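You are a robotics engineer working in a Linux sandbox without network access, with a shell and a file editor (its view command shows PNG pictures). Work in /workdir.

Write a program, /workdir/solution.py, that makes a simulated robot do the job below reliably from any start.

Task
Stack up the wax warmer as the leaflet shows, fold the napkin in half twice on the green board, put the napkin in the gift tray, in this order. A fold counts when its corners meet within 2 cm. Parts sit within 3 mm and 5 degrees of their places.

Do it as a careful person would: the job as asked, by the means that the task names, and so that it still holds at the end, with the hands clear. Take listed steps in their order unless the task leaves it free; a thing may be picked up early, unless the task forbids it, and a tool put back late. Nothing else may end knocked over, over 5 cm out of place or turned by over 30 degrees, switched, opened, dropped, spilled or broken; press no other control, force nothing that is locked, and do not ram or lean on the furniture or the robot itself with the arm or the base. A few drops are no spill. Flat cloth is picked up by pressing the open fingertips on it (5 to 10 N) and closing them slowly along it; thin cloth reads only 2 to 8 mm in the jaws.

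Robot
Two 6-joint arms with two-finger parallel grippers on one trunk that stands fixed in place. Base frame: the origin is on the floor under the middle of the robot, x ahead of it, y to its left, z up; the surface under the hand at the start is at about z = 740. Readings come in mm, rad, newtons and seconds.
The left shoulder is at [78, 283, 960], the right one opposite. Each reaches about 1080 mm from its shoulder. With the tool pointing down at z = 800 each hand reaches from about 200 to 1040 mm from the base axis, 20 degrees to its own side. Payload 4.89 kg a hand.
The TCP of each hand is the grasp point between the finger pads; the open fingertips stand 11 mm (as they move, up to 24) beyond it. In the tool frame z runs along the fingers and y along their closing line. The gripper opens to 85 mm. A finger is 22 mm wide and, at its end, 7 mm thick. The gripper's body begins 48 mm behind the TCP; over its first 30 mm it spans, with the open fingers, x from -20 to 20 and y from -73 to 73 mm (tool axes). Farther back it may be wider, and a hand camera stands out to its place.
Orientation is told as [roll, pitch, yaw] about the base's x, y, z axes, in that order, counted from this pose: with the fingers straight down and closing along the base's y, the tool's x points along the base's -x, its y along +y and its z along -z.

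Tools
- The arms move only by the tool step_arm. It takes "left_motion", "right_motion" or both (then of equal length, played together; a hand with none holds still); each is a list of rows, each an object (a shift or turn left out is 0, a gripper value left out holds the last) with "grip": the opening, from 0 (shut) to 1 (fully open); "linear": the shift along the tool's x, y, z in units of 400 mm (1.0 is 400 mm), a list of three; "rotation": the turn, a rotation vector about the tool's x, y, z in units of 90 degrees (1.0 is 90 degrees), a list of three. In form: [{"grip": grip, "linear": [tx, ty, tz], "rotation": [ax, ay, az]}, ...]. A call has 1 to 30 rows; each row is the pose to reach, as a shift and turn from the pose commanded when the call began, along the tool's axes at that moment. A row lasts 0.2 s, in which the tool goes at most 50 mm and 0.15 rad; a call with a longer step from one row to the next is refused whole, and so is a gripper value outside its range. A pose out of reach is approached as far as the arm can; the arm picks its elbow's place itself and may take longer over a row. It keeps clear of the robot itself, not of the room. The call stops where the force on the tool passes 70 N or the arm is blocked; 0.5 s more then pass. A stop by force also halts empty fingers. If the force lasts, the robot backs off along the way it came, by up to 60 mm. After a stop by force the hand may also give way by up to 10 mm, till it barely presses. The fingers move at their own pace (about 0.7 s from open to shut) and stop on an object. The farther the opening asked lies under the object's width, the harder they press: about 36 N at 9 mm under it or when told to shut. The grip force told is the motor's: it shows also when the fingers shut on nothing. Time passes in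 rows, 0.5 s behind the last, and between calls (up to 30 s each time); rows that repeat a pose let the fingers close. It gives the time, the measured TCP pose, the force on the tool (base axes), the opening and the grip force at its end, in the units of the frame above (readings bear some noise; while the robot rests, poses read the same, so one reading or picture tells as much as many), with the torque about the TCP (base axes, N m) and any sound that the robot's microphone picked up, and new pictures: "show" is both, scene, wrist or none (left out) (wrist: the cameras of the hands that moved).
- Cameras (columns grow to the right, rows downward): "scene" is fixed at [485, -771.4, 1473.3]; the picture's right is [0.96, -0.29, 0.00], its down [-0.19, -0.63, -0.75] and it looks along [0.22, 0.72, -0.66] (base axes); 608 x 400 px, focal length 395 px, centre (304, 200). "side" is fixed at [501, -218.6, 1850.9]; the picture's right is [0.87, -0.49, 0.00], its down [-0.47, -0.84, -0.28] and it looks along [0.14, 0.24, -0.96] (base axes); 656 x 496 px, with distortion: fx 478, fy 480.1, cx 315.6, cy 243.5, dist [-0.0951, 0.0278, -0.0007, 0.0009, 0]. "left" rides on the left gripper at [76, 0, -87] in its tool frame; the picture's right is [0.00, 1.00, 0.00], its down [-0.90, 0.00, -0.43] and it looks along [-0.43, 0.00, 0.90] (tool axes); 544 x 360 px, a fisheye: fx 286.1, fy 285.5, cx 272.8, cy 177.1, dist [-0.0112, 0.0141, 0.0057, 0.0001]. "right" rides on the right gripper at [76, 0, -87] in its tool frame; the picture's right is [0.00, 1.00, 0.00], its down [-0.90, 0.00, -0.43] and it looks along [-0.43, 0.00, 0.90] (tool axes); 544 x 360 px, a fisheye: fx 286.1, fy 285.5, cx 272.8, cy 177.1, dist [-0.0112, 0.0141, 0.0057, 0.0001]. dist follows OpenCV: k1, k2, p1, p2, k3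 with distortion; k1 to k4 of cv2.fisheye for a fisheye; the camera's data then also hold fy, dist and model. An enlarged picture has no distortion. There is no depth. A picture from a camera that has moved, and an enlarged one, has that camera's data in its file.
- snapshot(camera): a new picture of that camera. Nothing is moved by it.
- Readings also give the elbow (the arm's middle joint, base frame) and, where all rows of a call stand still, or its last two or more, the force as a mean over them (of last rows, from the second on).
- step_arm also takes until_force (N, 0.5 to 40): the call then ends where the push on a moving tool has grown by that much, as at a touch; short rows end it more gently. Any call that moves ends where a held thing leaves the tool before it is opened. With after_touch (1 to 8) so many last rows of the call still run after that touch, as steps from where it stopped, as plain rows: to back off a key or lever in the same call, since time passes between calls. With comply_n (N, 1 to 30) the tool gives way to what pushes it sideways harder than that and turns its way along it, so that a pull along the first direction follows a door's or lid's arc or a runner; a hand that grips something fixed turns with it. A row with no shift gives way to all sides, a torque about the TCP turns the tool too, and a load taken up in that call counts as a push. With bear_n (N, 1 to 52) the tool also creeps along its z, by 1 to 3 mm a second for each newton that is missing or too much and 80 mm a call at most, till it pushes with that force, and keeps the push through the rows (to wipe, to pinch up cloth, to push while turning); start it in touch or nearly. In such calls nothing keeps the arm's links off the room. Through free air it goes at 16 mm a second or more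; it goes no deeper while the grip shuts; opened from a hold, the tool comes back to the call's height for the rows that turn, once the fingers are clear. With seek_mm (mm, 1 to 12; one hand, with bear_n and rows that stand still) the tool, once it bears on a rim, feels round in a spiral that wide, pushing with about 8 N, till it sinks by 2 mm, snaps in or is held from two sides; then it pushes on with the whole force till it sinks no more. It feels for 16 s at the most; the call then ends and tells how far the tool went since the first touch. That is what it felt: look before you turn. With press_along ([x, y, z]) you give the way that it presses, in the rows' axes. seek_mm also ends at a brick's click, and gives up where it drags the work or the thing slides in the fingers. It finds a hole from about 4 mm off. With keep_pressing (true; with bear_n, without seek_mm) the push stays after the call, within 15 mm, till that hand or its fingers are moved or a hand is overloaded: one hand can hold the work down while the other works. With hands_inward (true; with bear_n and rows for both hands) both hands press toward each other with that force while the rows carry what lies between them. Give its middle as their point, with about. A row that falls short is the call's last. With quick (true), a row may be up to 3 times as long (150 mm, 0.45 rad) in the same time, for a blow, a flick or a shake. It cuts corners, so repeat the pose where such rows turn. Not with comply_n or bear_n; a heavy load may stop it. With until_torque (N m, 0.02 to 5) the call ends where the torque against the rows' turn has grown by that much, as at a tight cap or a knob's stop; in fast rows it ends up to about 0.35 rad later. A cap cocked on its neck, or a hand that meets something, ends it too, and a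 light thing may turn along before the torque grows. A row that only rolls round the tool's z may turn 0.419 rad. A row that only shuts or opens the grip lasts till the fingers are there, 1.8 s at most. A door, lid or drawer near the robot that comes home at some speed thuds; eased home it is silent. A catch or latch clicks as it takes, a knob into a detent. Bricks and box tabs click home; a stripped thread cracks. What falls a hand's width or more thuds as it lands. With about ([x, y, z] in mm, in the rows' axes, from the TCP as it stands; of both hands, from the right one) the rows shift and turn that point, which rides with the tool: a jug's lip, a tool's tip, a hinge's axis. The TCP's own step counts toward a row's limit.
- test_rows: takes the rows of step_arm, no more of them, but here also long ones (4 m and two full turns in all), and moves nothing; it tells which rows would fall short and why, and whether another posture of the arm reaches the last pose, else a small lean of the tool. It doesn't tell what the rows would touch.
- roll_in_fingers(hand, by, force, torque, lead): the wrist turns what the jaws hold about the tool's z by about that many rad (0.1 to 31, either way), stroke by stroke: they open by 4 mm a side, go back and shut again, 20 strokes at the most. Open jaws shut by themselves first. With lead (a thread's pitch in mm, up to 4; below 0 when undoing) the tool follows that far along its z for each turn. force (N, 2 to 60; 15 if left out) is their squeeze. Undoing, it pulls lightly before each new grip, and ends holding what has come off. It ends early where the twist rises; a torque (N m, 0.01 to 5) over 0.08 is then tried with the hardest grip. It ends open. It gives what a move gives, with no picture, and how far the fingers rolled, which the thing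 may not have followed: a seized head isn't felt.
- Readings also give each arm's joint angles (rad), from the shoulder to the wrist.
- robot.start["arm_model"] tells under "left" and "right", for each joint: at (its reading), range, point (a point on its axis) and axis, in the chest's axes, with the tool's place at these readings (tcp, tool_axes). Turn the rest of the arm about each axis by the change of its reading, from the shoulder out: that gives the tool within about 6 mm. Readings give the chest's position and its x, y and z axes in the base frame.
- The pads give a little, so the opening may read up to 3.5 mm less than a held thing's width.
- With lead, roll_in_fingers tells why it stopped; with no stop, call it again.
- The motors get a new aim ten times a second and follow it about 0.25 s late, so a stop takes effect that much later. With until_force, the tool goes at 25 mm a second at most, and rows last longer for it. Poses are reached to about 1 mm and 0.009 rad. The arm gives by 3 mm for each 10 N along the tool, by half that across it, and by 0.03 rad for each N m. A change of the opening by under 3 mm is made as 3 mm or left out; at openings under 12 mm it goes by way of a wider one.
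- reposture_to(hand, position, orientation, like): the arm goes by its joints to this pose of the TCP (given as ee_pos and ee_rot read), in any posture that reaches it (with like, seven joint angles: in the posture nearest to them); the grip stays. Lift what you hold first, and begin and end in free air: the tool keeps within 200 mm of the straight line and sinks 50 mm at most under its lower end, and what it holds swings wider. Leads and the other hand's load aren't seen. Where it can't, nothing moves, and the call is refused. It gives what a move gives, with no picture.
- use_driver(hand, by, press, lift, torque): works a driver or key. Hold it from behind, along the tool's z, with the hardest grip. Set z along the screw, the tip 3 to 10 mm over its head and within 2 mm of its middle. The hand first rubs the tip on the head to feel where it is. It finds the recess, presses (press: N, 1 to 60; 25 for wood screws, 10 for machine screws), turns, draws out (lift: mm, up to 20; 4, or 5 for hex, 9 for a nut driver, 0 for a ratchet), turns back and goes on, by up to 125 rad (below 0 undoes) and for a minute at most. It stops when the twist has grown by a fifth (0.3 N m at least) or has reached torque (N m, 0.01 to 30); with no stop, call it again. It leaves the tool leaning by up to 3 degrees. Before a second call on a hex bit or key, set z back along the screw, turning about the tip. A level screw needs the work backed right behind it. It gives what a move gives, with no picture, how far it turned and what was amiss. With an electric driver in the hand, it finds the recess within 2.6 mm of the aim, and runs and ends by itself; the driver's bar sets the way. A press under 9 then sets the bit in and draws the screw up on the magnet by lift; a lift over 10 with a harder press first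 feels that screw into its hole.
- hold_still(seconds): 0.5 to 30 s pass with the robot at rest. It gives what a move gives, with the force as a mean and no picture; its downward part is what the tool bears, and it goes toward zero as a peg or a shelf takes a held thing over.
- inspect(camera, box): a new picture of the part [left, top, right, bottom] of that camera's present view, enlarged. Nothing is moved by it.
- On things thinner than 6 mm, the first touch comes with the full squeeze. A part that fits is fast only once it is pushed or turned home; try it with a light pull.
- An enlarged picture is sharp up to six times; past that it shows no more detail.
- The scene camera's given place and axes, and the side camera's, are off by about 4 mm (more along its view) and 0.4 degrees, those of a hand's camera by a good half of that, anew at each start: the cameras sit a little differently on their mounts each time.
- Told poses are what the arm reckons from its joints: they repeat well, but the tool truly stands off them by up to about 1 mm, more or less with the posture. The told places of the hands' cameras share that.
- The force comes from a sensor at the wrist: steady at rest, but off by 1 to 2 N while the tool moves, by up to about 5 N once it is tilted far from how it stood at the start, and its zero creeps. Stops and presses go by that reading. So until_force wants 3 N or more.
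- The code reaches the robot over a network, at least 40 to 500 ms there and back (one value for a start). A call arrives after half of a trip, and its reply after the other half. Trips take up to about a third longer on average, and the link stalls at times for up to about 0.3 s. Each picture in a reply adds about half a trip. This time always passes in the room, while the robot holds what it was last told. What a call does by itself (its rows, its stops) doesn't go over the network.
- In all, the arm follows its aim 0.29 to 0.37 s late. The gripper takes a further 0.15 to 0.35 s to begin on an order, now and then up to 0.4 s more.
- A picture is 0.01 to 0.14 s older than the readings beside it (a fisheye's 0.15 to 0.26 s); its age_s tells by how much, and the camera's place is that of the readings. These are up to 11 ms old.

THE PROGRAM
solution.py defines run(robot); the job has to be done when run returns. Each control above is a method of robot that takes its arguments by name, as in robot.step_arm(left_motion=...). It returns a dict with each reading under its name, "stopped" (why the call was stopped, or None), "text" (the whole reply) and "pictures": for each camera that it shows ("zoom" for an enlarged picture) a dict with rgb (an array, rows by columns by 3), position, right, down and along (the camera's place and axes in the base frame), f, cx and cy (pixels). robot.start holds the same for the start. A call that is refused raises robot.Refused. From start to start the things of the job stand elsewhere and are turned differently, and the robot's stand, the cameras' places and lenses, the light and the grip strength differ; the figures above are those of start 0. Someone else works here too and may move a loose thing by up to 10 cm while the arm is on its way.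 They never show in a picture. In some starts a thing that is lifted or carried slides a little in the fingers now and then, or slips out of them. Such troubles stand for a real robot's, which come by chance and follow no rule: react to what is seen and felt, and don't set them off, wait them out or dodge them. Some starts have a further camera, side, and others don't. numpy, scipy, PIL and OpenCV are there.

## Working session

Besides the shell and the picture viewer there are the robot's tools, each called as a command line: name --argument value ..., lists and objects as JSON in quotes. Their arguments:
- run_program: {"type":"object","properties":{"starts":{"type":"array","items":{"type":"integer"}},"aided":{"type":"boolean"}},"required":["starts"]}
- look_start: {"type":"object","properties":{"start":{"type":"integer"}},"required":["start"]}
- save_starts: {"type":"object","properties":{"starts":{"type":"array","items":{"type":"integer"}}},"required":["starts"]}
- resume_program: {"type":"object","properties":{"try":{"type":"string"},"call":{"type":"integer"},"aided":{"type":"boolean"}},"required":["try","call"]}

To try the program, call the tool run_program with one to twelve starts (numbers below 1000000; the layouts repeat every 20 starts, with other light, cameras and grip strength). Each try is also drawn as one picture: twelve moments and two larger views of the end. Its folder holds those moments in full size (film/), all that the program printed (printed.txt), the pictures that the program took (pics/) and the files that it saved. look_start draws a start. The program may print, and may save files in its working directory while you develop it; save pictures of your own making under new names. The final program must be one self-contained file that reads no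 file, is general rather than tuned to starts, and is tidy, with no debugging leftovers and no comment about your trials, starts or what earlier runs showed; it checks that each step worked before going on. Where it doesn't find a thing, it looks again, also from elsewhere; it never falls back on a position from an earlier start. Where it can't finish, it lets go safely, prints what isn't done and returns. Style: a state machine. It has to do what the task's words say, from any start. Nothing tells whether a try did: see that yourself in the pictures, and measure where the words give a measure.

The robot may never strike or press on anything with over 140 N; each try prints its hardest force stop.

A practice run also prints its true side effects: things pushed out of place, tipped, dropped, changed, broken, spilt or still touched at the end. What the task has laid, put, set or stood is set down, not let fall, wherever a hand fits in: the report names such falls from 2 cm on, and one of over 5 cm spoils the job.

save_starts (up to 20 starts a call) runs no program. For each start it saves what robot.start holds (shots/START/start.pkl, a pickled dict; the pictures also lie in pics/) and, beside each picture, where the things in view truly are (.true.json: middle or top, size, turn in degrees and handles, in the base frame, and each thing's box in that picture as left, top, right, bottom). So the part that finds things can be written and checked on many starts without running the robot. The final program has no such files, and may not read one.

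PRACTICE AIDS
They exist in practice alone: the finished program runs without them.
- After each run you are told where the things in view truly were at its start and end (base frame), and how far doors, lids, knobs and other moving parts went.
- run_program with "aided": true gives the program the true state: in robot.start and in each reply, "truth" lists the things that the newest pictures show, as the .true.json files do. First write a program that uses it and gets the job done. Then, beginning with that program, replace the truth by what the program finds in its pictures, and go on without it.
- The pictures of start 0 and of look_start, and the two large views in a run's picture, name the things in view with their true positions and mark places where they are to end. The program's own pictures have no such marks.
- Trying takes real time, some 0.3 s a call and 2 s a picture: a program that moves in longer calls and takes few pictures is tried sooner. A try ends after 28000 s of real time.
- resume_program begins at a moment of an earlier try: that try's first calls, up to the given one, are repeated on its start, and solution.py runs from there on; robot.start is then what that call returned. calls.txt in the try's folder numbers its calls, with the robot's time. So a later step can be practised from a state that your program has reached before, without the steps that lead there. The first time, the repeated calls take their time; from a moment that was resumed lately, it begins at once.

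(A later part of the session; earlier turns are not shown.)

```bash
cd /workdir; ls; cat solution.py; cat exp16.py; wc -l src/*.py
```

```text
__pycache__
base.py
cl.sh
cloth.py
counter.txt
cr.sh
dat.py
dev.py
exp1.py
exp10.py
exp11.py
exp12.py
exp13.py
exp14.py
exp15.py
exp16.py
exp2.py
exp3.py
exp4.py
exp5.py
exp6.py
exp7.py
exp8.py
exp9.py
harness_ctx7.py
last.sh
lg.sh
lib.py
log.txt
mont.py
mounts.pkl
pics
runs
s1.py
shots
sim.py
sm.sh
solution.py
src
src_ctx10
src_ctx11
src_ctx6
src_ctx8
st.sh
start0
t1.py
t10.py
t11.py
t12.py
t13.py
t14.py
t15.py
t16.py
t17.py
t18.py
t19.py
t2.py
t20.py
t21.py
t22.py
t23.py
t24.py
t25.py
t3.py
t4.py
t5.py
t6.py
t7.py
t8.py
t9.py
tr.py
v0.py
view
zm.sh
import glob,sys
exec(''.join(open(f).read() for f in sorted(glob.glob('/workdir/src/*.py'))))
exec(open('/workdir/dev.py').read())
exec(open('/workdir/exp16.py').read())
V={}
for (fi,fo),L in {(3,38):((1140,-3),(1143,-1.5),(1147,7),(1158,6)),(3,46):((1154,-1.5),(1145,-1.5),(1150,7),(1155,7)),(-1,42):((1141,-1.5),(1159,-3),(1148,7),(1152,6))}.items():
    for n,y in L: V[n]=dict(FI=fi,FO=fo,FY=y)
fresh(V)
FI=8; FY=1.5; FL=-4; NI=20; NY=2; NL=24; FO=42; NO=42; PF=7.
def _pinch2(self,spots,opening):
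    rig=self.rig; second=G['state'].startswith('second')
    O={'right':FO,'left':NO} if second else dict.fromkeys(spots,opening)
    for height in (45,6):
        rig.go({h:(tips_at(p+UP*height,a),a,O[h]) for h,(p,a) in spots.items()},dwell=2)
    if second:
        for h in spots: rig.zoom(h,spots[h][0],40)
        log('AIM',*[rig.tcp(h)-tips_at(p+UP*6,a) for h,(p,a) in spots.items()])
    self.press(spots,PF if second else 7.)
    if second: log('AIM',*[rig.tcp(h)-tips_at(p,a) for h,(p,a) in spots.items()])
    C={h:closing(O[h]) for h in spots}; n=max(map(len,C.values())); C={h:[O[h]]*(n-len(c))+c for h,c in C.items()}
    rig.follow({h:[(rig.tcp(h)-rig.axes(h)[:,2]*(tip_length(g)-tip_length(O[h])),rig.axes(h),g) for g in C[h]] for h in spots})
    rig.grip(spots,0,rows=6)
    if self.pinched(spots): return True
    self.let_cloth_go(spots); return False
_pinch=_pinch2
def fresh(V,tray=False):
    v=V.get(startno(),{}); globals().update(v); log('VAR 0',str(v).replace(' ',''))
    d=sorted(glob.glob('/workdir/runs/10[568]_start%d'%startno()))[-1]
    f=sorted(glob.glob(d+'/state*.pkl'),key=lambda f:int(f.split('state')[1][:-4]))[0]
    if not tray: Job.to_tray=lambda s:None
    def begin(s):
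        s.rig.travel({**s.parked('left'),**s.parked('right')},s.safe_level); s.rig.look('right'); return s.see_napkin
    Job.begin=begin; Job.withdraw=lambda s:None; Job.MOST_VISITS=5; resume(f,'begin')
  153 src/a_base.py
   99 src/b_view.py
   91 src/c_parts.py
   71 src/d_flat.py
  110 src/e_rig.py
  341 src/f_job.py
  301 src/g_cloth.py
 1166 total
```

```bash
cd /workdir; cat src/g_cloth.py
```

```text
    # ------------------------------------------------------------ looking at the napkin

    def map_from_above(self, hand, centre, half, step=1., height=235):
        """Two looks, since in one the fingers hide the far side."""
        y = max(centre[1], -130) if hand == 'left' else centre[1]
        views = [self.look_from(hand, at((min(centre[0] + dx, 810), y), self.table + height) + self.detour / 3)
                 for dx in (-40, 55)]
        if hand == 'right' and self.tray is None:
            self.rig.cameras[hand].learn_table(views, plane(at(self.board + (225, -150, 0), self.table), 35, 150, 4))
        return FlatMap(views, centre, half, step)

    def find_board(self):
        self.rig.grip(['left'], WIDE)
        middle = at((690, -20) if self.board is None else self.board, self.table + 4)
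        board = self.map_from_above('left', middle, 330, 2., 290).outline('board', 'napkin', least=200)
        if board is None:
            return self.find_board
        self.board = board.centre
        return self.find_tray if abs(board.size[0] - board.size[1]) < 20 else self.find_board

    def see_tray(self):
        middle = self.board - LEFT * 320 if self.tray is None else self.tray.centre
        tray = self.tray_in(self.map_from_above('right', at(middle, self.table + 20), 240, 2.))
        self.tray = tray or self.tray
        return tray

    def tray_in(self, flat):
        """The tray's outline, if it shows whole."""
        tray = flat.outline('tray', least=150)
        if tray and self.tray and any(tray.size < self.tray.size - 25):
            return None
        return tray

    def find_tray(self):
        self.rig.travel(self.parked('left'), self.safe_level)
        return self.see_napkin if self.see_tray() else self.find_tray

    def see_napkin(self):
        """How the napkin lies on the board says what is to be done next."""
        self.rig.travel(self.parked('right'), self.safe_level)
        middle = self.board if self.napkin is None else self.napkin
        self.flat = self.map_from_above('left', at(middle, self.board[2] + 2), 260)
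        napkin = self.flat.outline('napkin')
        if napkin is None:
            self.napkin = None
            return self.see_napkin
        if apart(napkin.centre, middle) > 70:
            self.napkin = napkin.centre
            return self.see_napkin
        self.napkin, self.shape = napkin.centre, napkin
        if self.spread is None:
            self.spread = napkin.size
        halved = tuple(napkin.size < .7 * self.spread)
        if halved == (False, False):
            return self.first_fold
        if halved == (True, False):
            return self.second_fold
        if halved == (True, True) and 'board' not in self.smoothed:
            return self.smooth_on_board
        if not self.in_quarters(napkin):
            raise GiveUp('the napkin lies crooked')
        self.done[1:] = STEPS[1:2]
        return self.to_tray

    def in_quarters(self, napkin):
        return all(napkin.size < self.spread / 2 + 25)

    # ------------------------------------------------------------ handling cloth

    def press(self, hands, force=7.):
        """Bear on the cloth with the open fingertips."""
        rig = self.rig
        idle = {hand: rig.push(hand) for hand in hands}
        sink = dict.fromkeys(hands, 7.)
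        for _ in range(9):
            rig.follow({hand: [(rig.tcp(hand) - UP * sink[hand] * share, rig.axes(hand), None)
                               for share in (1 / 3, 2 / 3, 1, 1, 1)] for hand in hands})
            push = {hand: rig.push(hand) - idle[hand] for hand in hands}
            if all(abs(push[hand] - force) < 1.5 for hand in hands):
                return
            sink = {hand: 2.5 if push[hand] < 1.5 else (force - push[hand]) * .35 for hand in hands}

    def pinch(self, spots, opening):
        """Pinch up the cloth at each hand's (point, axes)."""
        rig = self.rig
        for height in (45, 6):
            rig.go({hand: (tips_at(point + UP * height, axes), axes, opening) for hand, (point, axes) in spots.items()},
                   dwell=2)
        self.press(spots)
        rig.follow({hand: [(rig.tcp(hand) - rig.axes(hand)[:, 2] * (tip_length(gap) - tip_length(opening)),
                            rig.axes(hand), gap) for gap in closing(opening)] for hand in spots})
        rig.grip(spots, 0, rows=6)
        if self.pinched(spots):
            return True
        self.let_cloth_go(spots)
        return False

    def pinched(self, hands):
        return all(self.rig.gap(hand) > .7 for hand in hands)

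    def draw(self, ways):
        """Follow the ways with pinched cloth, going on after a stop as long as the cloth is still held."""
        for _ in range(4):
            if self.rig.follow(ways) is None or not self.pinched(ways):
                break
            hand = next(iter(ways))
            reached = int(np.argmin([length(pose[0] - self.rig.tcp(hand)) for pose in ways[hand]]))
            ways = {hand: way[reached:] for hand, way in ways.items()}

    def let_cloth_go(self, hands, opening=34.):
        rig = self.rig
        rise = {hand: UP * (2 + opening / 8 * abs(rig.axes(hand)[2, 1])) for hand in hands}
        rig.follow({hand: [(rig.tcp(hand) + rise[hand] * i, rig.axes(hand), opening * i / 4)
                           for i in (1, 2, 3, 4, 4, 4)] for hand in hands})
        rig.shift(hands, UP * 50, step=12)

    def laying_ways(self, starts, direction, descent, tilt):
        """Ways on which a hanging fold is drawn along and lowered, the fingers trailing by tilt."""
        hinge = turn(np.cross(UP, direction), tilt)
        steps = resample(descent, [run for run, _ in descent], max(25, descent[-1][0] // 8))
        return {hand: [(tips_at(point + direction * run + UP * height, hinge @ axes), hinge @ axes, None)
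                       for run, height in steps] for hand, (point, axes) in starts.items()}

    def hang_and_lay(self, spots, choices):
        """Lift the pinched line until both halves hang, then lay them along the first ways in reach."""
        rig = self.rig
        ways = next((ways for ways in choices
                     if all(in_reach(hand, *pose[:2]) for hand in ways for pose in ways[hand])), choices[-1])
        for height, step in ((40, 6), (146, 12)):
            rig.go({hand: (tips_at(point + UP * height, axes), axes, None) for hand, (point, axes) in spots.items()},
                   step=step)
        rig.go({hand: way[0] for hand, way in ways.items()}, step=12, dwell=4)
        self.draw({hand: way[1:] for hand, way in ways.items()})
        self.let_cloth_go(spots)

    # ------------------------------------------------------------ folding

    def first_fold(self):
        """Take the middles of the left and right edges; the fold comes to lie on the far side."""
        napkin, level = self.shape, self.board[2] + 1
        middles = {hand: at(napkin.corner(1, SIDE[hand]) + napkin.corner(-1, SIDE[hand]), 2 * level) / 2
                   for hand in HANDS}
        across = unit(middles['left'] - middles['right'])
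        middles = {hand: middles[hand] + napkin.ahead * shift for hand, shift in zip(HANDS, (2.3, .5))}
        spots = {hand: (middle + across * SIDE[hand] * (napkin.edge(middle, across * SIDE[hand]) - 17),
                        down(heading(across))) for hand, middle in middles.items()}
        self.rig.travel({hand: (tips_at(point + UP * 130, axes), axes, None) for hand, (point, axes) in spots.items()},
                        self.safe_level)
        if self.pinch(spots, 40):
            half = apart(spots['left'][0], spots['right'][0]) / 2
            middle = at((np.clip(480, self.board[0] - 180, self.board[0] - 100), self.board[1] - 15), level)
            starts = {hand: (middle + LEFT * SIDE[hand] * half, down(90)) for hand in HANDS}
            self.hang_and_lay(spots, [self.laying_ways(starts, AHEAD, self.FIRST_DESCENT, tilt)
                                      for tilt in range(30, -1, -5)])
            self.napkin = middle + AHEAD * 85
        return self.see_napkin

    def second_fold(self):
        """Take both ends of the strip's middle line; the fold comes to lie on the tray's side."""
        rig, strip, level = self.rig, self.shape, self.board[2] + 3
        spots = {}
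        for hand, end, inset, aside, lean in (('right', 1, FI, FY, FL), ('left', -1, NI, NY, NL)):
            outward = strip.ahead * end
            inside = self.flat.onto_stripe(strip.centre + outward * (strip.size[0] / 2 - 20), strip.left)
            point = inside + outward * (strip.edge(inside, outward, (-20, 20)) - inset) + strip.left * aside
            spots[hand] = (at(point, level), down(strip.yaw, lean))
        above = {hand: (tips_at(point + UP * 110, axes), axes, None) for hand, (point, axes) in spots.items()}
        rig.travel({**above, 'left': (above['left'][0] + LEFT * 200 + UP * 60, *above['left'][1:])}, self.safe_level)
        rig.go(above)
        if self.pinch(spots, 42):
            half = apart(spots['left'][0], spots['right'][0]) / 2 + 1          # a little taut
            y = self.tray.centre[1] + 250 + self.SECOND_DESCENT[-1][0]
            near, far = self.board[0] - 85, self.board[0] + 85
            choices = []
            for x in np.linspace(np.clip(self.tray.centre[0], near, far), near, 12):
                starts = {'right': (at((x + half, y), level - 2), down(0, -4)),
                          'left': (at((x - half, y), level - 2), down(0, 24))}
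                choices.append(self.laying_ways(starts, -LEFT, self.SECOND_DESCENT, 30))
            self.hang_and_lay(spots, choices)
            self.napkin = (rig.tcp('left') + rig.tcp('right')) / 2 + LEFT * 80
            rig.go({'right': (rig.tcp('right') + (0, -150, 100), down(), None),
                    'left': (rig.tcp('left') + UP * 100, down(), None)})
        return self.see_napkin

    def smooth(self, napkin, floor):
        """Stroke the springy folds flat with the shut fingers, which also draws the upper layers even."""
        rig, axes = self.rig, down(napkin.yaw)
        meeting = at(napkin.centre + napkin.ahead * napkin.edge(napkin.centre, napkin.ahead, (-40, -30))
                     - napkin.left * napkin.edge(napkin.centre, -napkin.left, (30, 40)), floor)
        rig.travel({'right': (tips_at(meeting + UP * 110, axes), axes, 0)}, self.safe_level)
        for stroke in self.STROKES:
            start, end = (meeting + napkin.ahead * x + napkin.left * y for x, y in stroke)
            way = np.linspace(start + UP * 35, end + UP * 2, 12)
            rig.go({'right': (tips_at(way[0], axes), axes, 0)}, dwell=1)
            rig.follow({'right': [(tips_at(point, axes), axes, None) for point in (*way, way[-1], way[-1])]})
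            rig.shift(['right'], UP * 45, step=9)
        rig.grip(['right'], WIDE)

    def smooth_on_board(self):
        self.rig.travel(self.parked('left'), self.safe_level)
        self.smooth(self.shape, self.board[2])
        self.smoothed.add('board')
        return self.see_napkin

    # ------------------------------------------------------------ into the tray

    def scoop(self):
        """Shovel one finger under the second fold, steeply at first, and shut the jaws on all four layers."""
        rig, napkin, opening, steep = self.rig, self.shape, 36, 26
        aside, depth = self.SCOOPS[self.attempt % len(self.SCOOPS)]
        inside = at(napkin.centre + napkin.ahead * aside, self.board[2])
        fold = inside - napkin.left * napkin.edge(inside, -napkin.left, (-10, 0, 10))

        def pose(advance, roll, height):
            axes = turn(napkin.ahead, roll) @ down(napkin.yaw)
            middle = fold + napkin.left * (advance + opening / 2 * math.cos(math.radians(roll)))
            return tips_at(middle + UP * height, axes, opening), axes, opening

        rig.travel({'right': pose(-14, steep, 90)}, self.safe_level)
        rig.go({'right': pose(-14, steep, 8)}, dwell=2)
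        rig.shift(['right'], -UP * 14, step=3, until_force=3)
        rig.settle()
        floor = rig.tcp('right')[2] - pose(-14, steep, 0)[0][2] + .4
        stages = [(-14, steep, floor), (7, steep, floor), (15, 50, floor + .5), (depth, 50, floor + .5)]
        rig.follow({'right': [pose(*stage) for stage in resample(stages, [0, 5, 11, 15], 16)]})
        rig.shift(['right'], UP * 12 + napkin.left * 4, step=4)      # where the finger has missed, the jaws shut on air
        rig.follow({'right': [(rig.tcp('right'), rig.axes('right'), gap) for gap in closing(opening)]})
        rig.grip(['right'], 0)
        return self.pinched(['right'])

    def slip_off(self):
        self.rig.grip(['right'], 22)
        self.rig.shift(['right'], -self.rig.axes('right')[:, 2] * 50, step=8)

    def to_tray(self):
        """Draw the napkin by its second fold over the tray's rim, so that it trails flat behind."""
        rig, napkin = self.rig, self.shape
        rig.travel(self.parked('left'), self.safe_level)
        if not self.see_tray() and not self.attempt:
            return self.to_tray
        if not self.scoop():
            self.slip_off()
            return self.see_napkin
        grip = rig.tcp('right') + rig.axes('right')[:, 2] * tip_length(0)
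        goal = at(self.tray.centre - self.tray.left * 53, self.table + 25)
        distance, way = apart(grip, goal), []
        marks = [0, min(40, .4 * distance), max(distance - 60, .5 * distance), distance]
        for share in np.linspace(0, 1, max(12, int(distance / 9) + 1))[1:]:
            height = np.interp(share * distance, marks, [grip[2], self.table + 56, self.table + 56, goal[2]])
            axes = turn(UP, napkin.yaw + (self.tray.yaw - napkin.yaw) * share) @ turn(AHEAD, 50 - 15 * share) @ down()
            tips = at(grip + (goal - grip) * (min(1, 2 * share), share, 0), height)
            way.append((tips - axes[:, 2] * tip_length(0), axes, None))
        self.draw({'right': way})
        self.slip_off()
        return self.check_tray

    def check_tray(self):
        self.rig.grip(['right'], WIDE)
        flat = self.map_from_above('right', at(self.tray.centre, self.table + 10), 260)
        napkin = flat.outline('napkin')
        self.tray = self.tray_in(flat) or self.tray
        if napkin is None or self.tray.overhang(napkin) > 0:
            self.napkin = None if napkin is None else napkin.centre
            return self.see_napkin if self.attempt % 2 else self.check_tray
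        if 'tray' not in self.smoothed:
            self.smooth(napkin, self.table + 5)
            self.smoothed.add('tray')
            return self.check_tray
        if not self.in_quarters(napkin):
            del self.done[1]
        self.done.append(STEPS[2])
        return None

    # ------------------------------------------------------------ the end

    def withdraw(self):
        """Set down whatever is still held, and take the hands clear."""
        rig = self.rig
        if self.held is not None:
            self.put_back()
        hands = [hand for hand in HANDS if .7 < rig.gap(hand) < 10]
        if hands:
            rig.shift(hands, UP * (self.table + 45 - min(rig.tcp(hand)[2] for hand in hands)), step=5, until_force=4)
            self.let_cloth_go(hands)
        for hand in HANDS:
            rig.shift([hand], UP * max(0, self.safe_level - rig.tcp(hand)[2]), step=25)
        rig.move({**self.parked('left'), **self.parked('right')})


def run(robot):
    job = Job(robot)
    try:
        job.run()
    except (GiveUp, robot.Refused) as trouble:
        print('Stopped: %s.' % trouble)
    try:
        job.withdraw()
    except robot.Refused as trouble:
        print('The hands could not be taken clear: %s' % trouble)
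    for step in STEPS:
        print('%s: %s' % ('Done' if step in job.done else 'NOT DONE', step))
```

run_program --starts '[1140,1143,1147,1158,1154,1145,1150,1155,1141,1159,1148,1152]' --aided true

```text
start 1140: the program ran to its end; ended at 211 s after 85 calls; force stops 0; side effects: none; picture: runs/110_start1140/film.png
truly, at the start (base frame, mm): warmer foot middle [702.0, 433.0, 750.0], turned 111.0 degrees; tealight cup middle [564.0, 177.0, 749.0], turned 138.0 degrees; tealight middle [778.0, 253.0, 756.0], turned -109.0 degrees; warmer sleeve middle [638.0, 257.0, 775.0], turned 92.0 degrees; copper collar middle [695.0, 149.0, 749.0], turned 168.0 degrees; melting dish middle [902.0, 403.0, 750.0], turned 56.0 degrees; wax tart middle [555.0, 357.0, 748.0], turned -51.0 degrees; pierced dome middle [906.0, 193.0, 760.0], turned -110.0 degrees; napkin middle [685.0, -92.0, 744.0], its own corners [[536.0, 50.0, 745.0], [542.0, -231.0, 745.0], [826.0, -229.0, 745.0], [819.0, 52.0, 745.0]], 100% lying open; green board top [710.0, -70.0, 744.0], turned -90.0 degrees; gift tray top [711.0, -386.0, 745.0], turned -88.0 degrees; gift tray middle [711.0, -386.0, 751.0], turned -88.0 degrees; wax tablet middle [705.0, 670.0, 789.0], turned -82.0 degrees; folded class t-shirt middle [752.0, 677.0, 771.0], turned -89.0 degrees; folded class t-shirt middle [744.0, 669.0, 750.0], turned -91.0 degrees
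truly, at the end (base frame, mm): warmer foot middle [702.0, 433.0, 750.0], turned 111.0 degrees; tealight cup middle [564.0, 177.0, 749.0], turned 138.0 degrees; tealight middle [778.0, 253.0, 756.0], turned -109.0 degrees; warmer sleeve middle [638.0, 257.0, 775.0], turned 92.0 degrees; copper collar middle [695.0, 149.0, 749.0], turned 168.0 degrees; melting dish middle [902.0, 403.0, 750.0], turned 56.0 degrees; wax tart middle [555.0, 357.0, 748.0], turned -51.0 degrees; pierced dome middle [906.0, 193.0, 760.0], turned -110.0 degrees; napkin middle [712.0, -89.0, 748.0], its own corners [[629.0, -11.0, 745.0], [668.0, -26.0, 745.0], [676.0, -16.0, 745.0], [637.0, -12.0, 745.0]], 30% lying open; green board top [710.0, -70.0, 744.0], turned -90.0 degrees; gift tray top [711.0, -386.0, 745.0], turned -88.0 degrees; gift tray middle [711.0, -386.0, 751.0], turned -88.0 degrees; warmer leaflet middle [1078.0, 149.0, 873.0], turned -89.0 degrees
Stopped: the napkin lies crooked.
Done: stack the wax warmer
NOT DONE: fold the napkin twice
NOT DONE: put the napkin in the gift tray

start 1143: the program ran to its end; ended at 181 s after 84 calls; force stops 0; side effects: none; picture: runs/110_start1143/film.png
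truly, at the start (base frame, mm): warmer foot middle [571.0, 376.0, 750.0], turned 90.0 degrees; tealight cup middle [702.0, 510.0, 749.0], turned -157.0 degrees; tealight middle [561.0, 591.0, 756.0], turned 104.0 degrees; warmer sleeve middle [860.0, 506.0, 775.0], turned -115.0 degrees; copper collar middle [678.0, 359.0, 749.0], turned -174.0 degrees; melting dish middle [797.0, 358.0, 750.0], turned -168.0 degrees; wax tart middle [631.0, 508.0, 748.0], turned -3.0 degrees; pierced dome middle [765.0, 609.0, 760.0], turned 167.0 degrees; napkin middle [693.0, 104.0, 744.0], its own corners [[541.0, 243.0, 745.0], [553.0, -38.0, 745.0], [837.0, -30.0, 745.0], [824.0, 251.0, 745.0]], 100% lying open; green board top [710.0, 80.0, 744.0], turned -90.0 degrees; gift tray top [722.0, -231.0, 745.0], turned -90.0 degrees; wax tablet middle [705.0, 820.0, 789.0], turned -82.0 degrees; gift tray middle [722.0, -231.0, 751.0], turned -90.0 degrees; folded class t-shirt middle [752.0, 827.0, 771.0], turned -89.0 degrees
truly, at the end (base frame, mm): warmer foot middle [571.0, 376.0, 750.0], turned 90.0 degrees; tealight cup middle [702.0, 510.0, 749.0], turned -157.0 degrees; tealight middle [561.0, 591.0, 756.0], turned 104.0 degrees; warmer sleeve middle [860.0, 506.0, 775.0], turned -115.0 degrees; copper collar middle [678.0, 359.0, 749.0], turned -174.0 degrees; melting dish middle [797.0, 358.0, 750.0], turned -168.0 degrees; wax tart middle [631.0, 508.0, 748.0], turned -3.0 degrees; pierced dome middle [765.0, 609.0, 760.0], turned 167.0 degrees; napkin middle [703.0, 70.0, 747.0], its own corners [[634.0, 142.0, 748.0], [634.0, 132.0, 745.0], [642.0, 140.0, 746.0], [644.0, 144.0, 746.0]], 28% lying open; green board top [710.0, 80.0, 744.0], turned -90.0 degrees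; gift tray top [722.0, -231.0, 745.0], turned -90.0 degrees; gift tray middle [722.0, -231.0, 751.0], turned -90.0 degrees; warmer leaflet middle [1069.0, 290.0, 873.0], turned -92.0 degrees
Done: stack the wax warmer
Done: fold the napkin twice
NOT DONE: put the napkin in the gift tray

start 1147: the program ran to its end; ended at 185 s after 86 calls; force stops 0; side effects: none; picture: runs/110_start1147/film.png
truly, at the start (base frame, mm): warmer foot middle [636.0, 286.0, 750.0], turned -152.0 degrees; tealight cup middle [746.0, 153.0, 749.0], turned -97.0 degrees; tealight middle [785.0, 236.0, 756.0], turned 50.0 degrees; warmer sleeve middle [760.0, 330.0, 775.0], turned -53.0 degrees; copper collar middle [746.0, 481.0, 749.0], turned 53.0 degrees; melting dish middle [876.0, 267.0, 750.0], turned 101.0 degrees; wax tart middle [632.0, 447.0, 748.0], turned -145.0 degrees; pierced dome middle [875.0, 364.0, 760.0], turned 10.0 degrees; napkin middle [780.0, -79.0, 744.0], its own corners [[626.0, 58.0, 745.0], [642.0, -222.0, 745.0], [925.0, -212.0, 745.0], [909.0, 69.0, 745.0]], 100% lying open; green board top [760.0, -70.0, 744.0], turned -90.0 degrees; gift tray top [787.0, -393.0, 745.0], turned -84.0 degrees; gift tray middle [787.0, -393.0, 751.0], turned -84.0 degrees
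truly, at the end (base frame, mm): warmer foot middle [636.0, 286.0, 750.0], turned -152.0 degrees; tealight cup middle [746.0, 153.0, 749.0], turned -97.0 degrees; tealight middle [785.0, 236.0, 756.0], turned 50.0 degrees; warmer sleeve middle [760.0, 330.0, 775.0], turned -53.0 degrees; copper collar middle [746.0, 481.0, 749.0], turned 53.0 degrees; melting dish middle [876.0, 267.0, 750.0], turned 101.0 degrees; wax tart middle [632.0, 447.0, 748.0], turned -145.0 degrees; pierced dome middle [875.0, 364.0, 760.0], turned 10.0 degrees; napkin middle [793.0, -111.0, 749.0], its own corners [[749.0, -34.0, 748.0], [735.0, -37.0, 745.0], [740.0, -21.0, 745.0], [756.0, -29.0, 747.0]], 29% lying open; green board top [760.0, -70.0, 744.0], turned -90.0 degrees; gift tray top [787.0, -393.0, 745.0], turned -84.0 degrees; gift tray middle [787.0, -393.0, 751.0], turned -84.0 degrees
Done: stack the wax warmer
Done: fold the napkin twice
NOT DONE: put the napkin in the gift tray

start 1158: the program ran to its end; ended at 185 s after 90 calls; force stops 0; side effects: none; picture: runs/110_start1158/film.png
truly, at the start (base frame, mm): warmer foot middle [787.0, 152.0, 750.0], turned -175.0 degrees; tealight cup middle [673.0, 221.0, 749.0], turned -147.0 degrees; tealight middle [641.0, 112.0, 756.0], turned -147.0 degrees; warmer sleeve middle [771.0, 295.0, 775.0], turned -40.0 degrees; copper collar middle [903.0, 151.0, 749.0], turned 38.0 degrees; melting dish middle [876.0, 260.0, 750.0], turned -8.0 degrees; wax tart middle [644.0, 378.0, 748.0], turned 50.0 degrees; pierced dome middle [782.0, 400.0, 760.0], turned -101.0 degrees; napkin middle [784.0, -141.0, 744.0], its own corners [[636.0, 3.0, 745.0], [640.0, -279.0, 745.0], [923.0, -280.0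, 745.0], [920.0, 1.0, 745.0]], 100% lying open; green board top [760.0, -120.0, 744.0], turned -90.0 degrees; gift tray top [781.0, -430.0, 745.0], turned -95.0 degrees; gift tray middle [781.0, -430.0, 751.0], turned -95.0 degrees
truly, at the end (base frame, mm): warmer foot middle [787.0, 152.0, 750.0], turned -175.0 degrees; tealight cup middle [673.0, 221.0, 749.0], turned -147.0 degrees; tealight middle [641.0, 112.0, 756.0], turned -147.0 degrees; warmer sleeve middle [771.0, 295.0, 775.0], turned -40.0 degrees; copper collar middle [903.0, 151.0, 749.0], turned 38.0 degrees; melting dish middle [876.0, 260.0, 750.0], turned -8.0 degrees; wax tart middle [644.0, 378.0, 748.0], turned 50.0 degrees; pierced dome middle [782.0, 400.0, 760.0], turned -101.0 degrees; napkin middle [803.0, -111.0, 752.0], its own corners [[708.0, -54.0, 745.0], [691.0, -85.0, 745.0], [895.0, -39.0, 745.0], [867.0, -9.0, 764.0]], 35% lying open; green board top [760.0, -120.0, 744.0], turned -90.0 degrees; gift tray top [781.0, -430.0, 745.0], turned -95.0 degrees; gift tray middle [781.0, -430.0, 751.0], turned -95.0 degrees; warmer leaflet middle [1103.0, 106.0, 873.0], turned -82.0 degrees
Stopped: the napkin lies crooked.
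Done: stack the wax warmer
NOT DONE: fold the napkin twice
NOT DONE: put the napkin in the gift tray

start 1154: the program ran to its end; ended at 174 s after 83 calls; force stops 0; side effects: none; picture: runs/110_start1154/film.png
truly, at the start (base frame, mm): warmer foot middle [737.0, 162.0, 750.0], turned 81.0 degrees; tealight cup middle [613.0, 452.0, 749.0], turned 75.0 degrees; tealight middle [766.0, 309.0, 756.0], turned 24.0 degrees; warmer sleeve middle [699.0, 422.0, 775.0], turned 98.0 degrees; copper collar middle [596.0, 174.0, 749.0], turned -145.0 degrees; melting dish middle [835.0, 428.0, 750.0], turned 110.0 degrees; wax tart middle [662.0, 325.0, 748.0], turned -92.0 degrees; pierced dome middle [852.0, 287.0, 760.0], turned -63.0 degrees; napkin middle [694.0, -66.0, 744.0], its own corners [[545.0, 76.0, 745.0], [551.0, -205.0, 745.0], [835.0, -203.0, 745.0], [828.0, 78.0, 745.0]], 100% lying open; green board top [710.0, -70.0, 744.0], turned -90.0 degrees; gift tray top [761.0, -380.0, 745.0], turned -94.0 degrees; gift tray middle [761.0, -380.0, 751.0], turned -94.0 degrees; wax tablet middle [705.0, 670.0, 789.0], turned -82.0 degrees
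truly, at the end (base frame, mm): warmer foot middle [737.0, 162.0, 750.0], turned 81.0 degrees; tealight cup middle [613.0, 452.0, 749.0], turned 75.0 degrees; tealight middle [766.0, 309.0, 756.0], turned 24.0 degrees; warmer sleeve middle [699.0, 422.0, 775.0], turned 98.0 degrees; copper collar middle [596.0, 174.0, 749.0], turned -145.0 degrees; melting dish middle [835.0, 428.0, 750.0], turned 110.0 degrees; wax tart middle [662.0, 325.0, 748.0], turned -92.0 degrees; pierced dome middle [852.0, 287.0, 760.0], turned -63.0 degrees; napkin middle [761.0, -95.0, 748.0], its own corners [[701.0, -9.0, 745.0], [708.0, -31.0, 745.0], [714.0, -13.0, 745.0], [708.0, -11.0, 745.0]], 28% lying open; green board top [710.0, -70.0, 744.0], turned -90.0 degrees; gift tray top [761.0, -380.0, 745.0], turned -94.0 degrees; gift tray middle [761.0, -380.0, 751.0], turned -94.0 degrees
Done: stack the wax warmer
Done: fold the napkin twice
NOT DONE: put the napkin in the gift tray

start 1145: the program ran to its end; ended at 178 s after 85 calls; force stops 0; side effects: none; picture: runs/110_start1145/film.png
truly, at the start (base frame, mm): warmer foot middle [593.0, 191.0, 750.0], turned -23.0 degrees; tealight cup middle [488.0, 136.0, 749.0], turned 76.0 degrees; tealight middle [547.0, 314.0, 756.0], turned 45.0 degrees; warmer sleeve middle [652.0, 431.0, 775.0], turned 28.0 degrees; copper collar middle [773.0, 224.0, 749.0], turned -44.0 degrees; melting dish middle [819.0, 115.0, 750.0], turned -3.0 degrees; wax tart middle [730.0, 115.0, 748.0], turned -89.0 degrees; pierced dome middle [810.0, 401.0, 760.0], turned -162.0 degrees; napkin middle [630.0, -131.0, 744.0], its own corners [[488.0, 18.0, 745.0], [481.0, -263.0, 745.0], [764.0, -275.0, 745.0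], [771.0, 6.0, 745.0]], 100% lying open; green board top [660.0, -120.0, 744.0], turned -90.0 degrees; gift tray top [609.0, -428.0, 745.0], turned -96.0 degrees; gift tray middle [609.0, -428.0, 751.0], turned -96.0 degrees; warmer leaflet middle [1022.0, 144.0, 873.0], turned -93.0 degrees; wax tablet middle [655.0, 620.0, 789.0], turned -82.0 degrees; folded class t-shirt middle [702.0, 627.0, 771.0], turned -89.0 degrees; folded class t-shirt middle [694.0, 619.0, 750.0], turned -91.0 degrees
truly, at the end (base frame, mm): warmer foot middle [593.0, 191.0, 750.0], turned -23.0 degrees; tealight cup middle [488.0, 136.0, 749.0], turned 76.0 degrees; tealight middle [547.0, 314.0, 756.0], turned 45.0 degrees; warmer sleeve middle [652.0, 431.0, 775.0], turned 28.0 degrees; copper collar middle [773.0, 224.0, 749.0], turned -44.0 degrees; melting dish middle [819.0, 115.0, 750.0], turned -3.0 degrees; wax tart middle [730.0, 115.0, 748.0], turned -89.0 degrees; pierced dome middle [810.0, 401.0, 760.0], turned -162.0 degrees; napkin middle [611.0, -136.0, 747.0], its own corners [[545.0, -55.0, 746.0], [564.0, -66.0, 744.0], [565.0, -56.0, 745.0], [554.0, -55.0, 746.0]], 28% lying open; green board top [660.0, -120.0, 744.0], turned -90.0 degrees; gift tray top [609.0, -428.0, 745.0], turned -96.0 degrees; gift tray middle [609.0, -428.0, 751.0], turned -96.0 degrees
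Done: stack the wax warmer
Done: fold the napkin twice
NOT DONE: put the napkin in the gift tray

start 1150: the program ran to its end; ended at 222 s after 110 calls; force stops 0; side effects: none; picture: runs/110_start1150/film.png
truly, at the start (base frame, mm): warmer foot middle [633.0, 242.0, 750.0], turned 112.0 degrees; tealight cup middle [524.0, 439.0, 749.0], turned -129.0 degrees; tealight middle [470.0, 275.0, 756.0], turned 38.0 degrees; warmer sleeve middle [775.0, 291.0, 775.0], turned -74.0 degrees; copper collar middle [683.0, 357.0, 749.0], turned -85.0 degrees; melting dish middle [802.0, 190.0, 750.0], turned 80.0 degrees; wax tart middle [647.0, 528.0, 748.0], turned 32.0 degrees; pierced dome middle [782.0, 395.0, 760.0], turned -149.0 degrees; napkin middle [598.0, -9.0, 744.0], its own corners [[453.0, 138.0, 745.0], [451.0, -144.0, 745.0], [735.0, -151.0, 745.0], [736.0, 131.0, 745.0]], 100% lying open; green board top [610.0, -20.0, 744.0], turned -90.0 degrees; gift tray top [586.0, -322.0, 745.0], turned -87.0 degrees; wax tablet middle [605.0, 720.0, 789.0], turned -82.0 degrees; gift tray middle [586.0, -322.0, 751.0], turned -87.0 degrees; folded class t-shirt middle [652.0, 727.0, 771.0], turned -89.0 degrees; folded class t-shirt middle [644.0, 719.0, 750.0], turned -91.0 degrees
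truly, at the end (base frame, mm): warmer foot middle [633.0, 242.0, 750.0], turned 112.0 degrees; tealight cup middle [524.0, 439.0, 749.0], turned -129.0 degrees; tealight middle [470.0, 275.0, 756.0], turned 38.0 degrees; warmer sleeve middle [775.0, 291.0, 775.0], turned -74.0 degrees; copper collar middle [683.0, 357.0, 749.0], turned -85.0 degrees; melting dish middle [802.0, 190.0, 750.0], turned 80.0 degrees; wax tart middle [647.0, 528.0, 748.0], turned 32.0 degrees; pierced dome middle [782.0, 395.0, 760.0], turned -149.0 degrees; napkin middle [588.0, -39.0, 749.0], its own corners [[549.0, 44.0, 747.0], [525.0, 34.0, 745.0], [530.0, 38.0, 745.0], [550.0, 46.0, 746.0]], 26% lying open; green board top [610.0, -20.0, 744.0], turned -90.0 degrees; gift tray top [586.0, -322.0, 745.0], turned -87.0 degrees; gift tray middle [586.0, -322.0, 751.0], turned -87.0 degrees; warmer leaflet middle [963.0, 255.0, 873.0], turned -91.0 degrees
Done: stack the wax warmer
Done: fold the napkin twice
NOT DONE: put the napkin in the gift tray

start 1155: the program ran to its end; ended at 175 s after 85 calls; force stops 0; side effects: none; picture: runs/110_start1155/film.png
truly, at the start (base frame, mm): warmer foot middle [762.0, 337.0, 750.0], turned -64.0 degrees; tealight cup middle [757.0, 457.0, 749.0], turned 173.0 degrees; tealight middle [641.0, 515.0, 756.0], turned 71.0 degrees; warmer sleeve middle [583.0, 337.0, 775.0], turned -1.0 degrees; copper collar middle [877.0, 292.0, 749.0], turned 94.0 degrees; melting dish middle [615.0, 250.0, 750.0], turned -174.0 degrees; wax tart middle [644.0, 441.0, 748.0], turned -14.0 degrees; pierced dome middle [841.0, 555.0, 760.0], turned -71.0 degrees; napkin middle [764.0, 6.0, 744.0], its own corners [[629.0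, 162.0, 745.0], [608.0, -119.0, 745.0], [891.0, -144.0, 745.0], [911.0, 136.0, 745.0]], 100% lying open; green board top [760.0, 30.0, 744.0], turned -90.0 degrees; gift tray top [770.0, -272.0, 745.0], turned -87.0 degrees; gift tray middle [770.0, -272.0, 751.0], turned -87.0 degrees
truly, at the end (base frame, mm): warmer foot middle [762.0, 337.0, 750.0], turned -64.0 degrees; tealight cup middle [757.0, 457.0, 749.0], turned 173.0 degrees; tealight middle [641.0, 515.0, 756.0], turned 71.0 degrees; warmer sleeve middle [583.0, 337.0, 775.0], turned -1.0 degrees; copper collar middle [877.0, 292.0, 749.0], turned 94.0 degrees; melting dish middle [615.0, 250.0, 750.0], turned -174.0 degrees; wax tart middle [644.0, 441.0, 748.0], turned -14.0 degrees; pierced dome middle [841.0, 555.0, 760.0], turned -71.0 degrees; napkin middle [741.0, 19.0, 747.0], its own corners [[686.0, 102.0, 747.0], [683.0, 93.0, 745.0], [696.0, 101.0, 745.0], [692.0, 101.0, 746.0]], 28% lying open; green board top [760.0, 30.0, 744.0], turned -90.0 degrees; gift tray top [770.0, -272.0, 745.0], turned -87.0 degrees; gift tray middle [770.0, -272.0, 751.0], turned -87.0 degrees; warmer leaflet middle [1105.0, 211.0, 873.0], turned -87.0 degrees
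Done: stack the wax warmer
Done: fold the napkin twice
NOT DONE: put the napkin in the gift tray

start 1141: the program ran to its end; ended at 178 s after 85 calls; force stops 0; side effects: none; picture: runs/110_start1141/film.png
truly, at the start (base frame, mm): warmer foot middle [736.0, 329.0, 750.0], turned 72.0 degrees; tealight cup middle [767.0, 620.0, 749.0], turned 41.0 degrees; tealight middle [591.0, 537.0, 756.0], turned -24.0 degrees; warmer sleeve middle [611.0, 356.0, 775.0], turned 21.0 degrees; copper collar middle [894.0, 340.0, 749.0], turned 63.0 degrees; melting dish middle [899.0, 557.0, 750.0], turned 68.0 degrees; wax tart middle [640.0, 441.0, 748.0], turned -170.0 degrees; pierced dome middle [812.0, 477.0, 760.0], turned 91.0 degrees; napkin middle [730.0, 75.0, 744.0], its own corners [[581.0, 217.0, 745.0], [587.0, -64.0, 745.0], [871.0, -62.0, 745.0], [864.0, 219.0, 745.0]], 100% lying open; green board top [710.0, 80.0, 744.0], turned -90.0 degrees; gift tray top [674.0, -235.0, 745.0], turned -93.0 degrees; gift tray middle [674.0, -235.0, 751.0], turned -93.0 degrees; wax tablet middle [705.0, 820.0, 789.0], turned -82.0 degrees
truly, at the end (base frame, mm): warmer foot middle [736.0, 329.0, 750.0], turned 72.0 degrees; tealight cup middle [767.0, 620.0, 749.0], turned 41.0 degrees; tealight middle [591.0, 537.0, 756.0], turned -24.0 degrees; warmer sleeve middle [611.0, 356.0, 775.0], turned 21.0 degrees; copper collar middle [894.0, 340.0, 749.0], turned 63.0 degrees; melting dish middle [899.0, 557.0, 750.0], turned 68.0 degrees; wax tart middle [640.0, 441.0, 748.0], turned -170.0 degrees; pierced dome middle [812.0, 477.0, 760.0], turned 91.0 degrees; napkin middle [672.0, 62.0, 747.0], its own corners [[602.0, 135.0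, 747.0], [607.0, 129.0, 745.0], [616.0, 137.0, 745.0], [612.0, 136.0, 747.0]], 28% lying open; green board top [710.0, 80.0, 744.0], turned -90.0 degrees; gift tray top [674.0, -235.0, 745.0], turned -93.0 degrees; gift tray middle [674.0, -235.0, 751.0], turned -93.0 degrees; warmer leaflet middle [1052.0, 246.0, 873.0], turned -91.0 degrees
Done: stack the wax warmer
Done: fold the napkin twice
NOT DONE: put the napkin in the gift tray

start 1159: the program ran to its end; ended at 183 s after 84 calls; force stops 0; side effects: none; picture: runs/110_start1159/film.png
truly, at the start (base frame, mm): warmer foot middle [678.0, 244.0, 750.0], turned -83.0 degrees; tealight cup middle [758.0, 384.0, 749.0], turned -64.0 degrees; tealight middle [642.0, 420.0, 756.0], turned -164.0 degrees; warmer sleeve middle [525.0, 310.0, 775.0], turned -77.0 degrees; copper collar middle [652.0, 350.0, 749.0], turned -84.0 degrees; melting dish middle [550.0, 488.0, 750.0], turned -172.0 degrees; wax tart middle [482.0, 412.0, 748.0], turned 119.0 degrees; pierced dome middle [738.0, 520.0, 760.0], turned 144.0 degrees; napkin middle [655.0, -36.0, 744.0], its own corners [[492.0, 90.0, 745.0], [527.0, -189.0, 745.0], [809.0, -158.0, 745.0], [774.0, 121.0, 745.0]], 100% lying open; green board top [660.0, -20.0, 744.0], turned -90.0 degrees; gift tray top [655.0, -344.0, 745.0], turned -95.0 degrees; gift tray middle [655.0, -344.0, 751.0], turned -95.0 degrees; warmer leaflet middle [947.0, 275.0, 873.0], turned -83.0 degrees
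truly, at the end (base frame, mm): warmer foot middle [678.0, 244.0, 750.0], turned -83.0 degrees; tealight cup middle [758.0, 384.0, 749.0], turned -64.0 degrees; tealight middle [642.0, 420.0, 756.0], turned -164.0 degrees; warmer sleeve middle [525.0, 310.0, 775.0], turned -77.0 degrees; copper collar middle [652.0, 350.0, 749.0], turned -84.0 degrees; melting dish middle [550.0, 488.0, 750.0], turned -172.0 degrees; wax tart middle [482.0, 412.0, 748.0], turned 119.0 degrees; pierced dome middle [738.0, 520.0, 760.0], turned 144.0 degrees; napkin middle [654.0, -43.0, 747.0], its own corners [[585.0, 30.0, 747.0], [588.0, 23.0, 745.0], [597.0, 29.0, 745.0], [595.0, 29.0, 746.0]], 27% lying open; green board top [660.0, -20.0, 744.0], turned -90.0 degrees; gift tray top [655.0, -344.0, 745.0], turned -95.0 degrees; gift tray middle [655.0, -344.0, 751.0], turned -95.0 degrees; warmer leaflet middle [947.0, 275.0, 873.0], turned -83.0 degrees
Done: stack the wax warmer
Done: fold the napkin twice
NOT DONE: put the napkin in the gift tray

start 1148: the program ran to its end; ended at 219 s after 111 calls; force stops 0; side effects: none; picture: runs/110_start1148/film.png
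truly, at the start (base frame, mm): warmer foot middle [685.0, 350.0, 750.0], turned -18.0 degrees; tealight cup middle [679.0, 475.0, 749.0], turned -101.0 degrees; tealight middle [918.0, 487.0, 756.0], turned -168.0 degrees; warmer sleeve middle [579.0, 553.0, 775.0], turned -18.0 degrees; copper collar middle [809.0, 358.0, 749.0], turned -105.0 degrees; melting dish middle [906.0, 330.0, 750.0], turned -62.0 degrees; wax tart middle [562.0, 473.0, 748.0], turned -94.0 degrees; pierced dome middle [768.0, 543.0, 760.0], turned 84.0 degrees; napkin middle [699.0, 84.0, 744.0], its own corners [[570.0, 244.0, 745.0], [539.0, -35.0, 745.0], [820.0, -71.0, 745.0], [851.0, 209.0, 745.0]], 100% lying open; green board top [710.0, 80.0, 744.0], turned -90.0 degrees; gift tray top [734.0, -233.0, 745.0], turned -85.0 degrees; gift tray middle [734.0, -233.0, 751.0], turned -85.0 degrees
truly, at the end (base frame, mm): warmer foot middle [685.0, 350.0, 750.0], turned -18.0 degrees; tealight cup middle [679.0, 475.0, 749.0], turned -101.0 degrees; tealight middle [918.0, 487.0, 756.0], turned -168.0 degrees; warmer sleeve middle [579.0, 553.0, 775.0], turned -18.0 degrees; copper collar middle [809.0, 358.0, 749.0], turned -105.0 degrees; melting dish middle [906.0, 330.0, 750.0], turned -62.0 degrees; wax tart middle [562.0, 473.0, 748.0], turned -94.0 degrees; pierced dome middle [768.0, 543.0, 760.0], turned 84.0 degrees; napkin middle [715.0, 53.0, 748.0], its own corners [[656.0, 125.0, 746.0], [633.0, 114.0, 745.0], [658.0, 134.0, 745.0], [677.0, 133.0, 747.0]], 30% lying open; green board top [710.0, 80.0, 744.0], turned -90.0 degrees; gift tray top [734.0, -233.0, 745.0], turned -85.0 degrees; gift tray middle [734.0, -233.0, 751.0], turned -85.0 degrees; warmer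 leaflet middle [1076.0, 271.0, 873.0], turned -91.0 degrees
Done: stack the wax warmer
Done: fold the napkin twice
NOT DONE: put the napkin in the gift tray

start 1152: the program ran to its end; ended at 180 s after 86 calls; force stops 0; side effects: none; picture: runs/110_start1152/film.png
truly, at the start (base frame, mm): warmer foot middle [752.0, 316.0, 750.0], turned -11.0 degrees; tealight cup middle [577.0, 472.0, 749.0], turned -13.0 degrees; tealight middle [592.0, 550.0, 756.0], turned -22.0 degrees; warmer sleeve middle [672.0, 428.0, 775.0], turned -22.0 degrees; copper collar middle [880.0, 330.0, 749.0], turned 47.0 degrees; melting dish middle [677.0, 591.0, 750.0], turned -117.0 degrees; wax tart middle [750.0, 412.0, 748.0], turned -24.0 degrees; pierced dome middle [873.0, 442.0, 760.0], turned 123.0 degrees; napkin middle [704.0, 66.0, 744.0], its own corners [[553.0, 207.0, 745.0], [563.0, -75.0, 745.0], [846.0, -69.0, 745.0], [836.0, 212.0, 745.0]], 100% lying open; green board top [710.0, 80.0, 744.0], turned -90.0 degrees; gift tray top [772.0, -232.0, 745.0], turned -85.0 degrees; gift tray middle [772.0, -232.0, 751.0], turned -85.0 degrees
truly, at the end (base frame, mm): warmer foot middle [752.0, 316.0, 750.0], turned -11.0 degrees; tealight cup middle [577.0, 472.0, 749.0], turned -13.0 degrees; tealight middle [592.0, 550.0, 756.0], turned -22.0 degrees; warmer sleeve middle [672.0, 428.0, 775.0], turned -22.0 degrees; copper collar middle [880.0, 330.0, 749.0], turned 47.0 degrees; melting dish middle [677.0, 591.0, 750.0], turned -117.0 degrees; wax tart middle [750.0, 412.0, 748.0], turned -24.0 degrees; pierced dome middle [873.0, 442.0, 760.0], turned 123.0 degrees; napkin middle [676.0, 94.0, 749.0], its own corners [[580.0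, 125.0, 745.0], [610.0, 125.0, 745.0], [591.0, 135.0, 745.0], [595.0, 138.0, 745.0]], 27% lying open; green board top [710.0, 80.0, 744.0], turned -90.0 degrees; gift tray top [772.0, -232.0, 745.0], turned -85.0 degrees; gift tray middle [772.0, -232.0, 751.0], turned -85.0 degrees; warmer leaflet middle [1047.0, 285.0, 873.0], turned -92.0 degrees
Done: stack the wax warmer
Done: fold the napkin twice
NOT DONE: put the napkin in the gift tray
```

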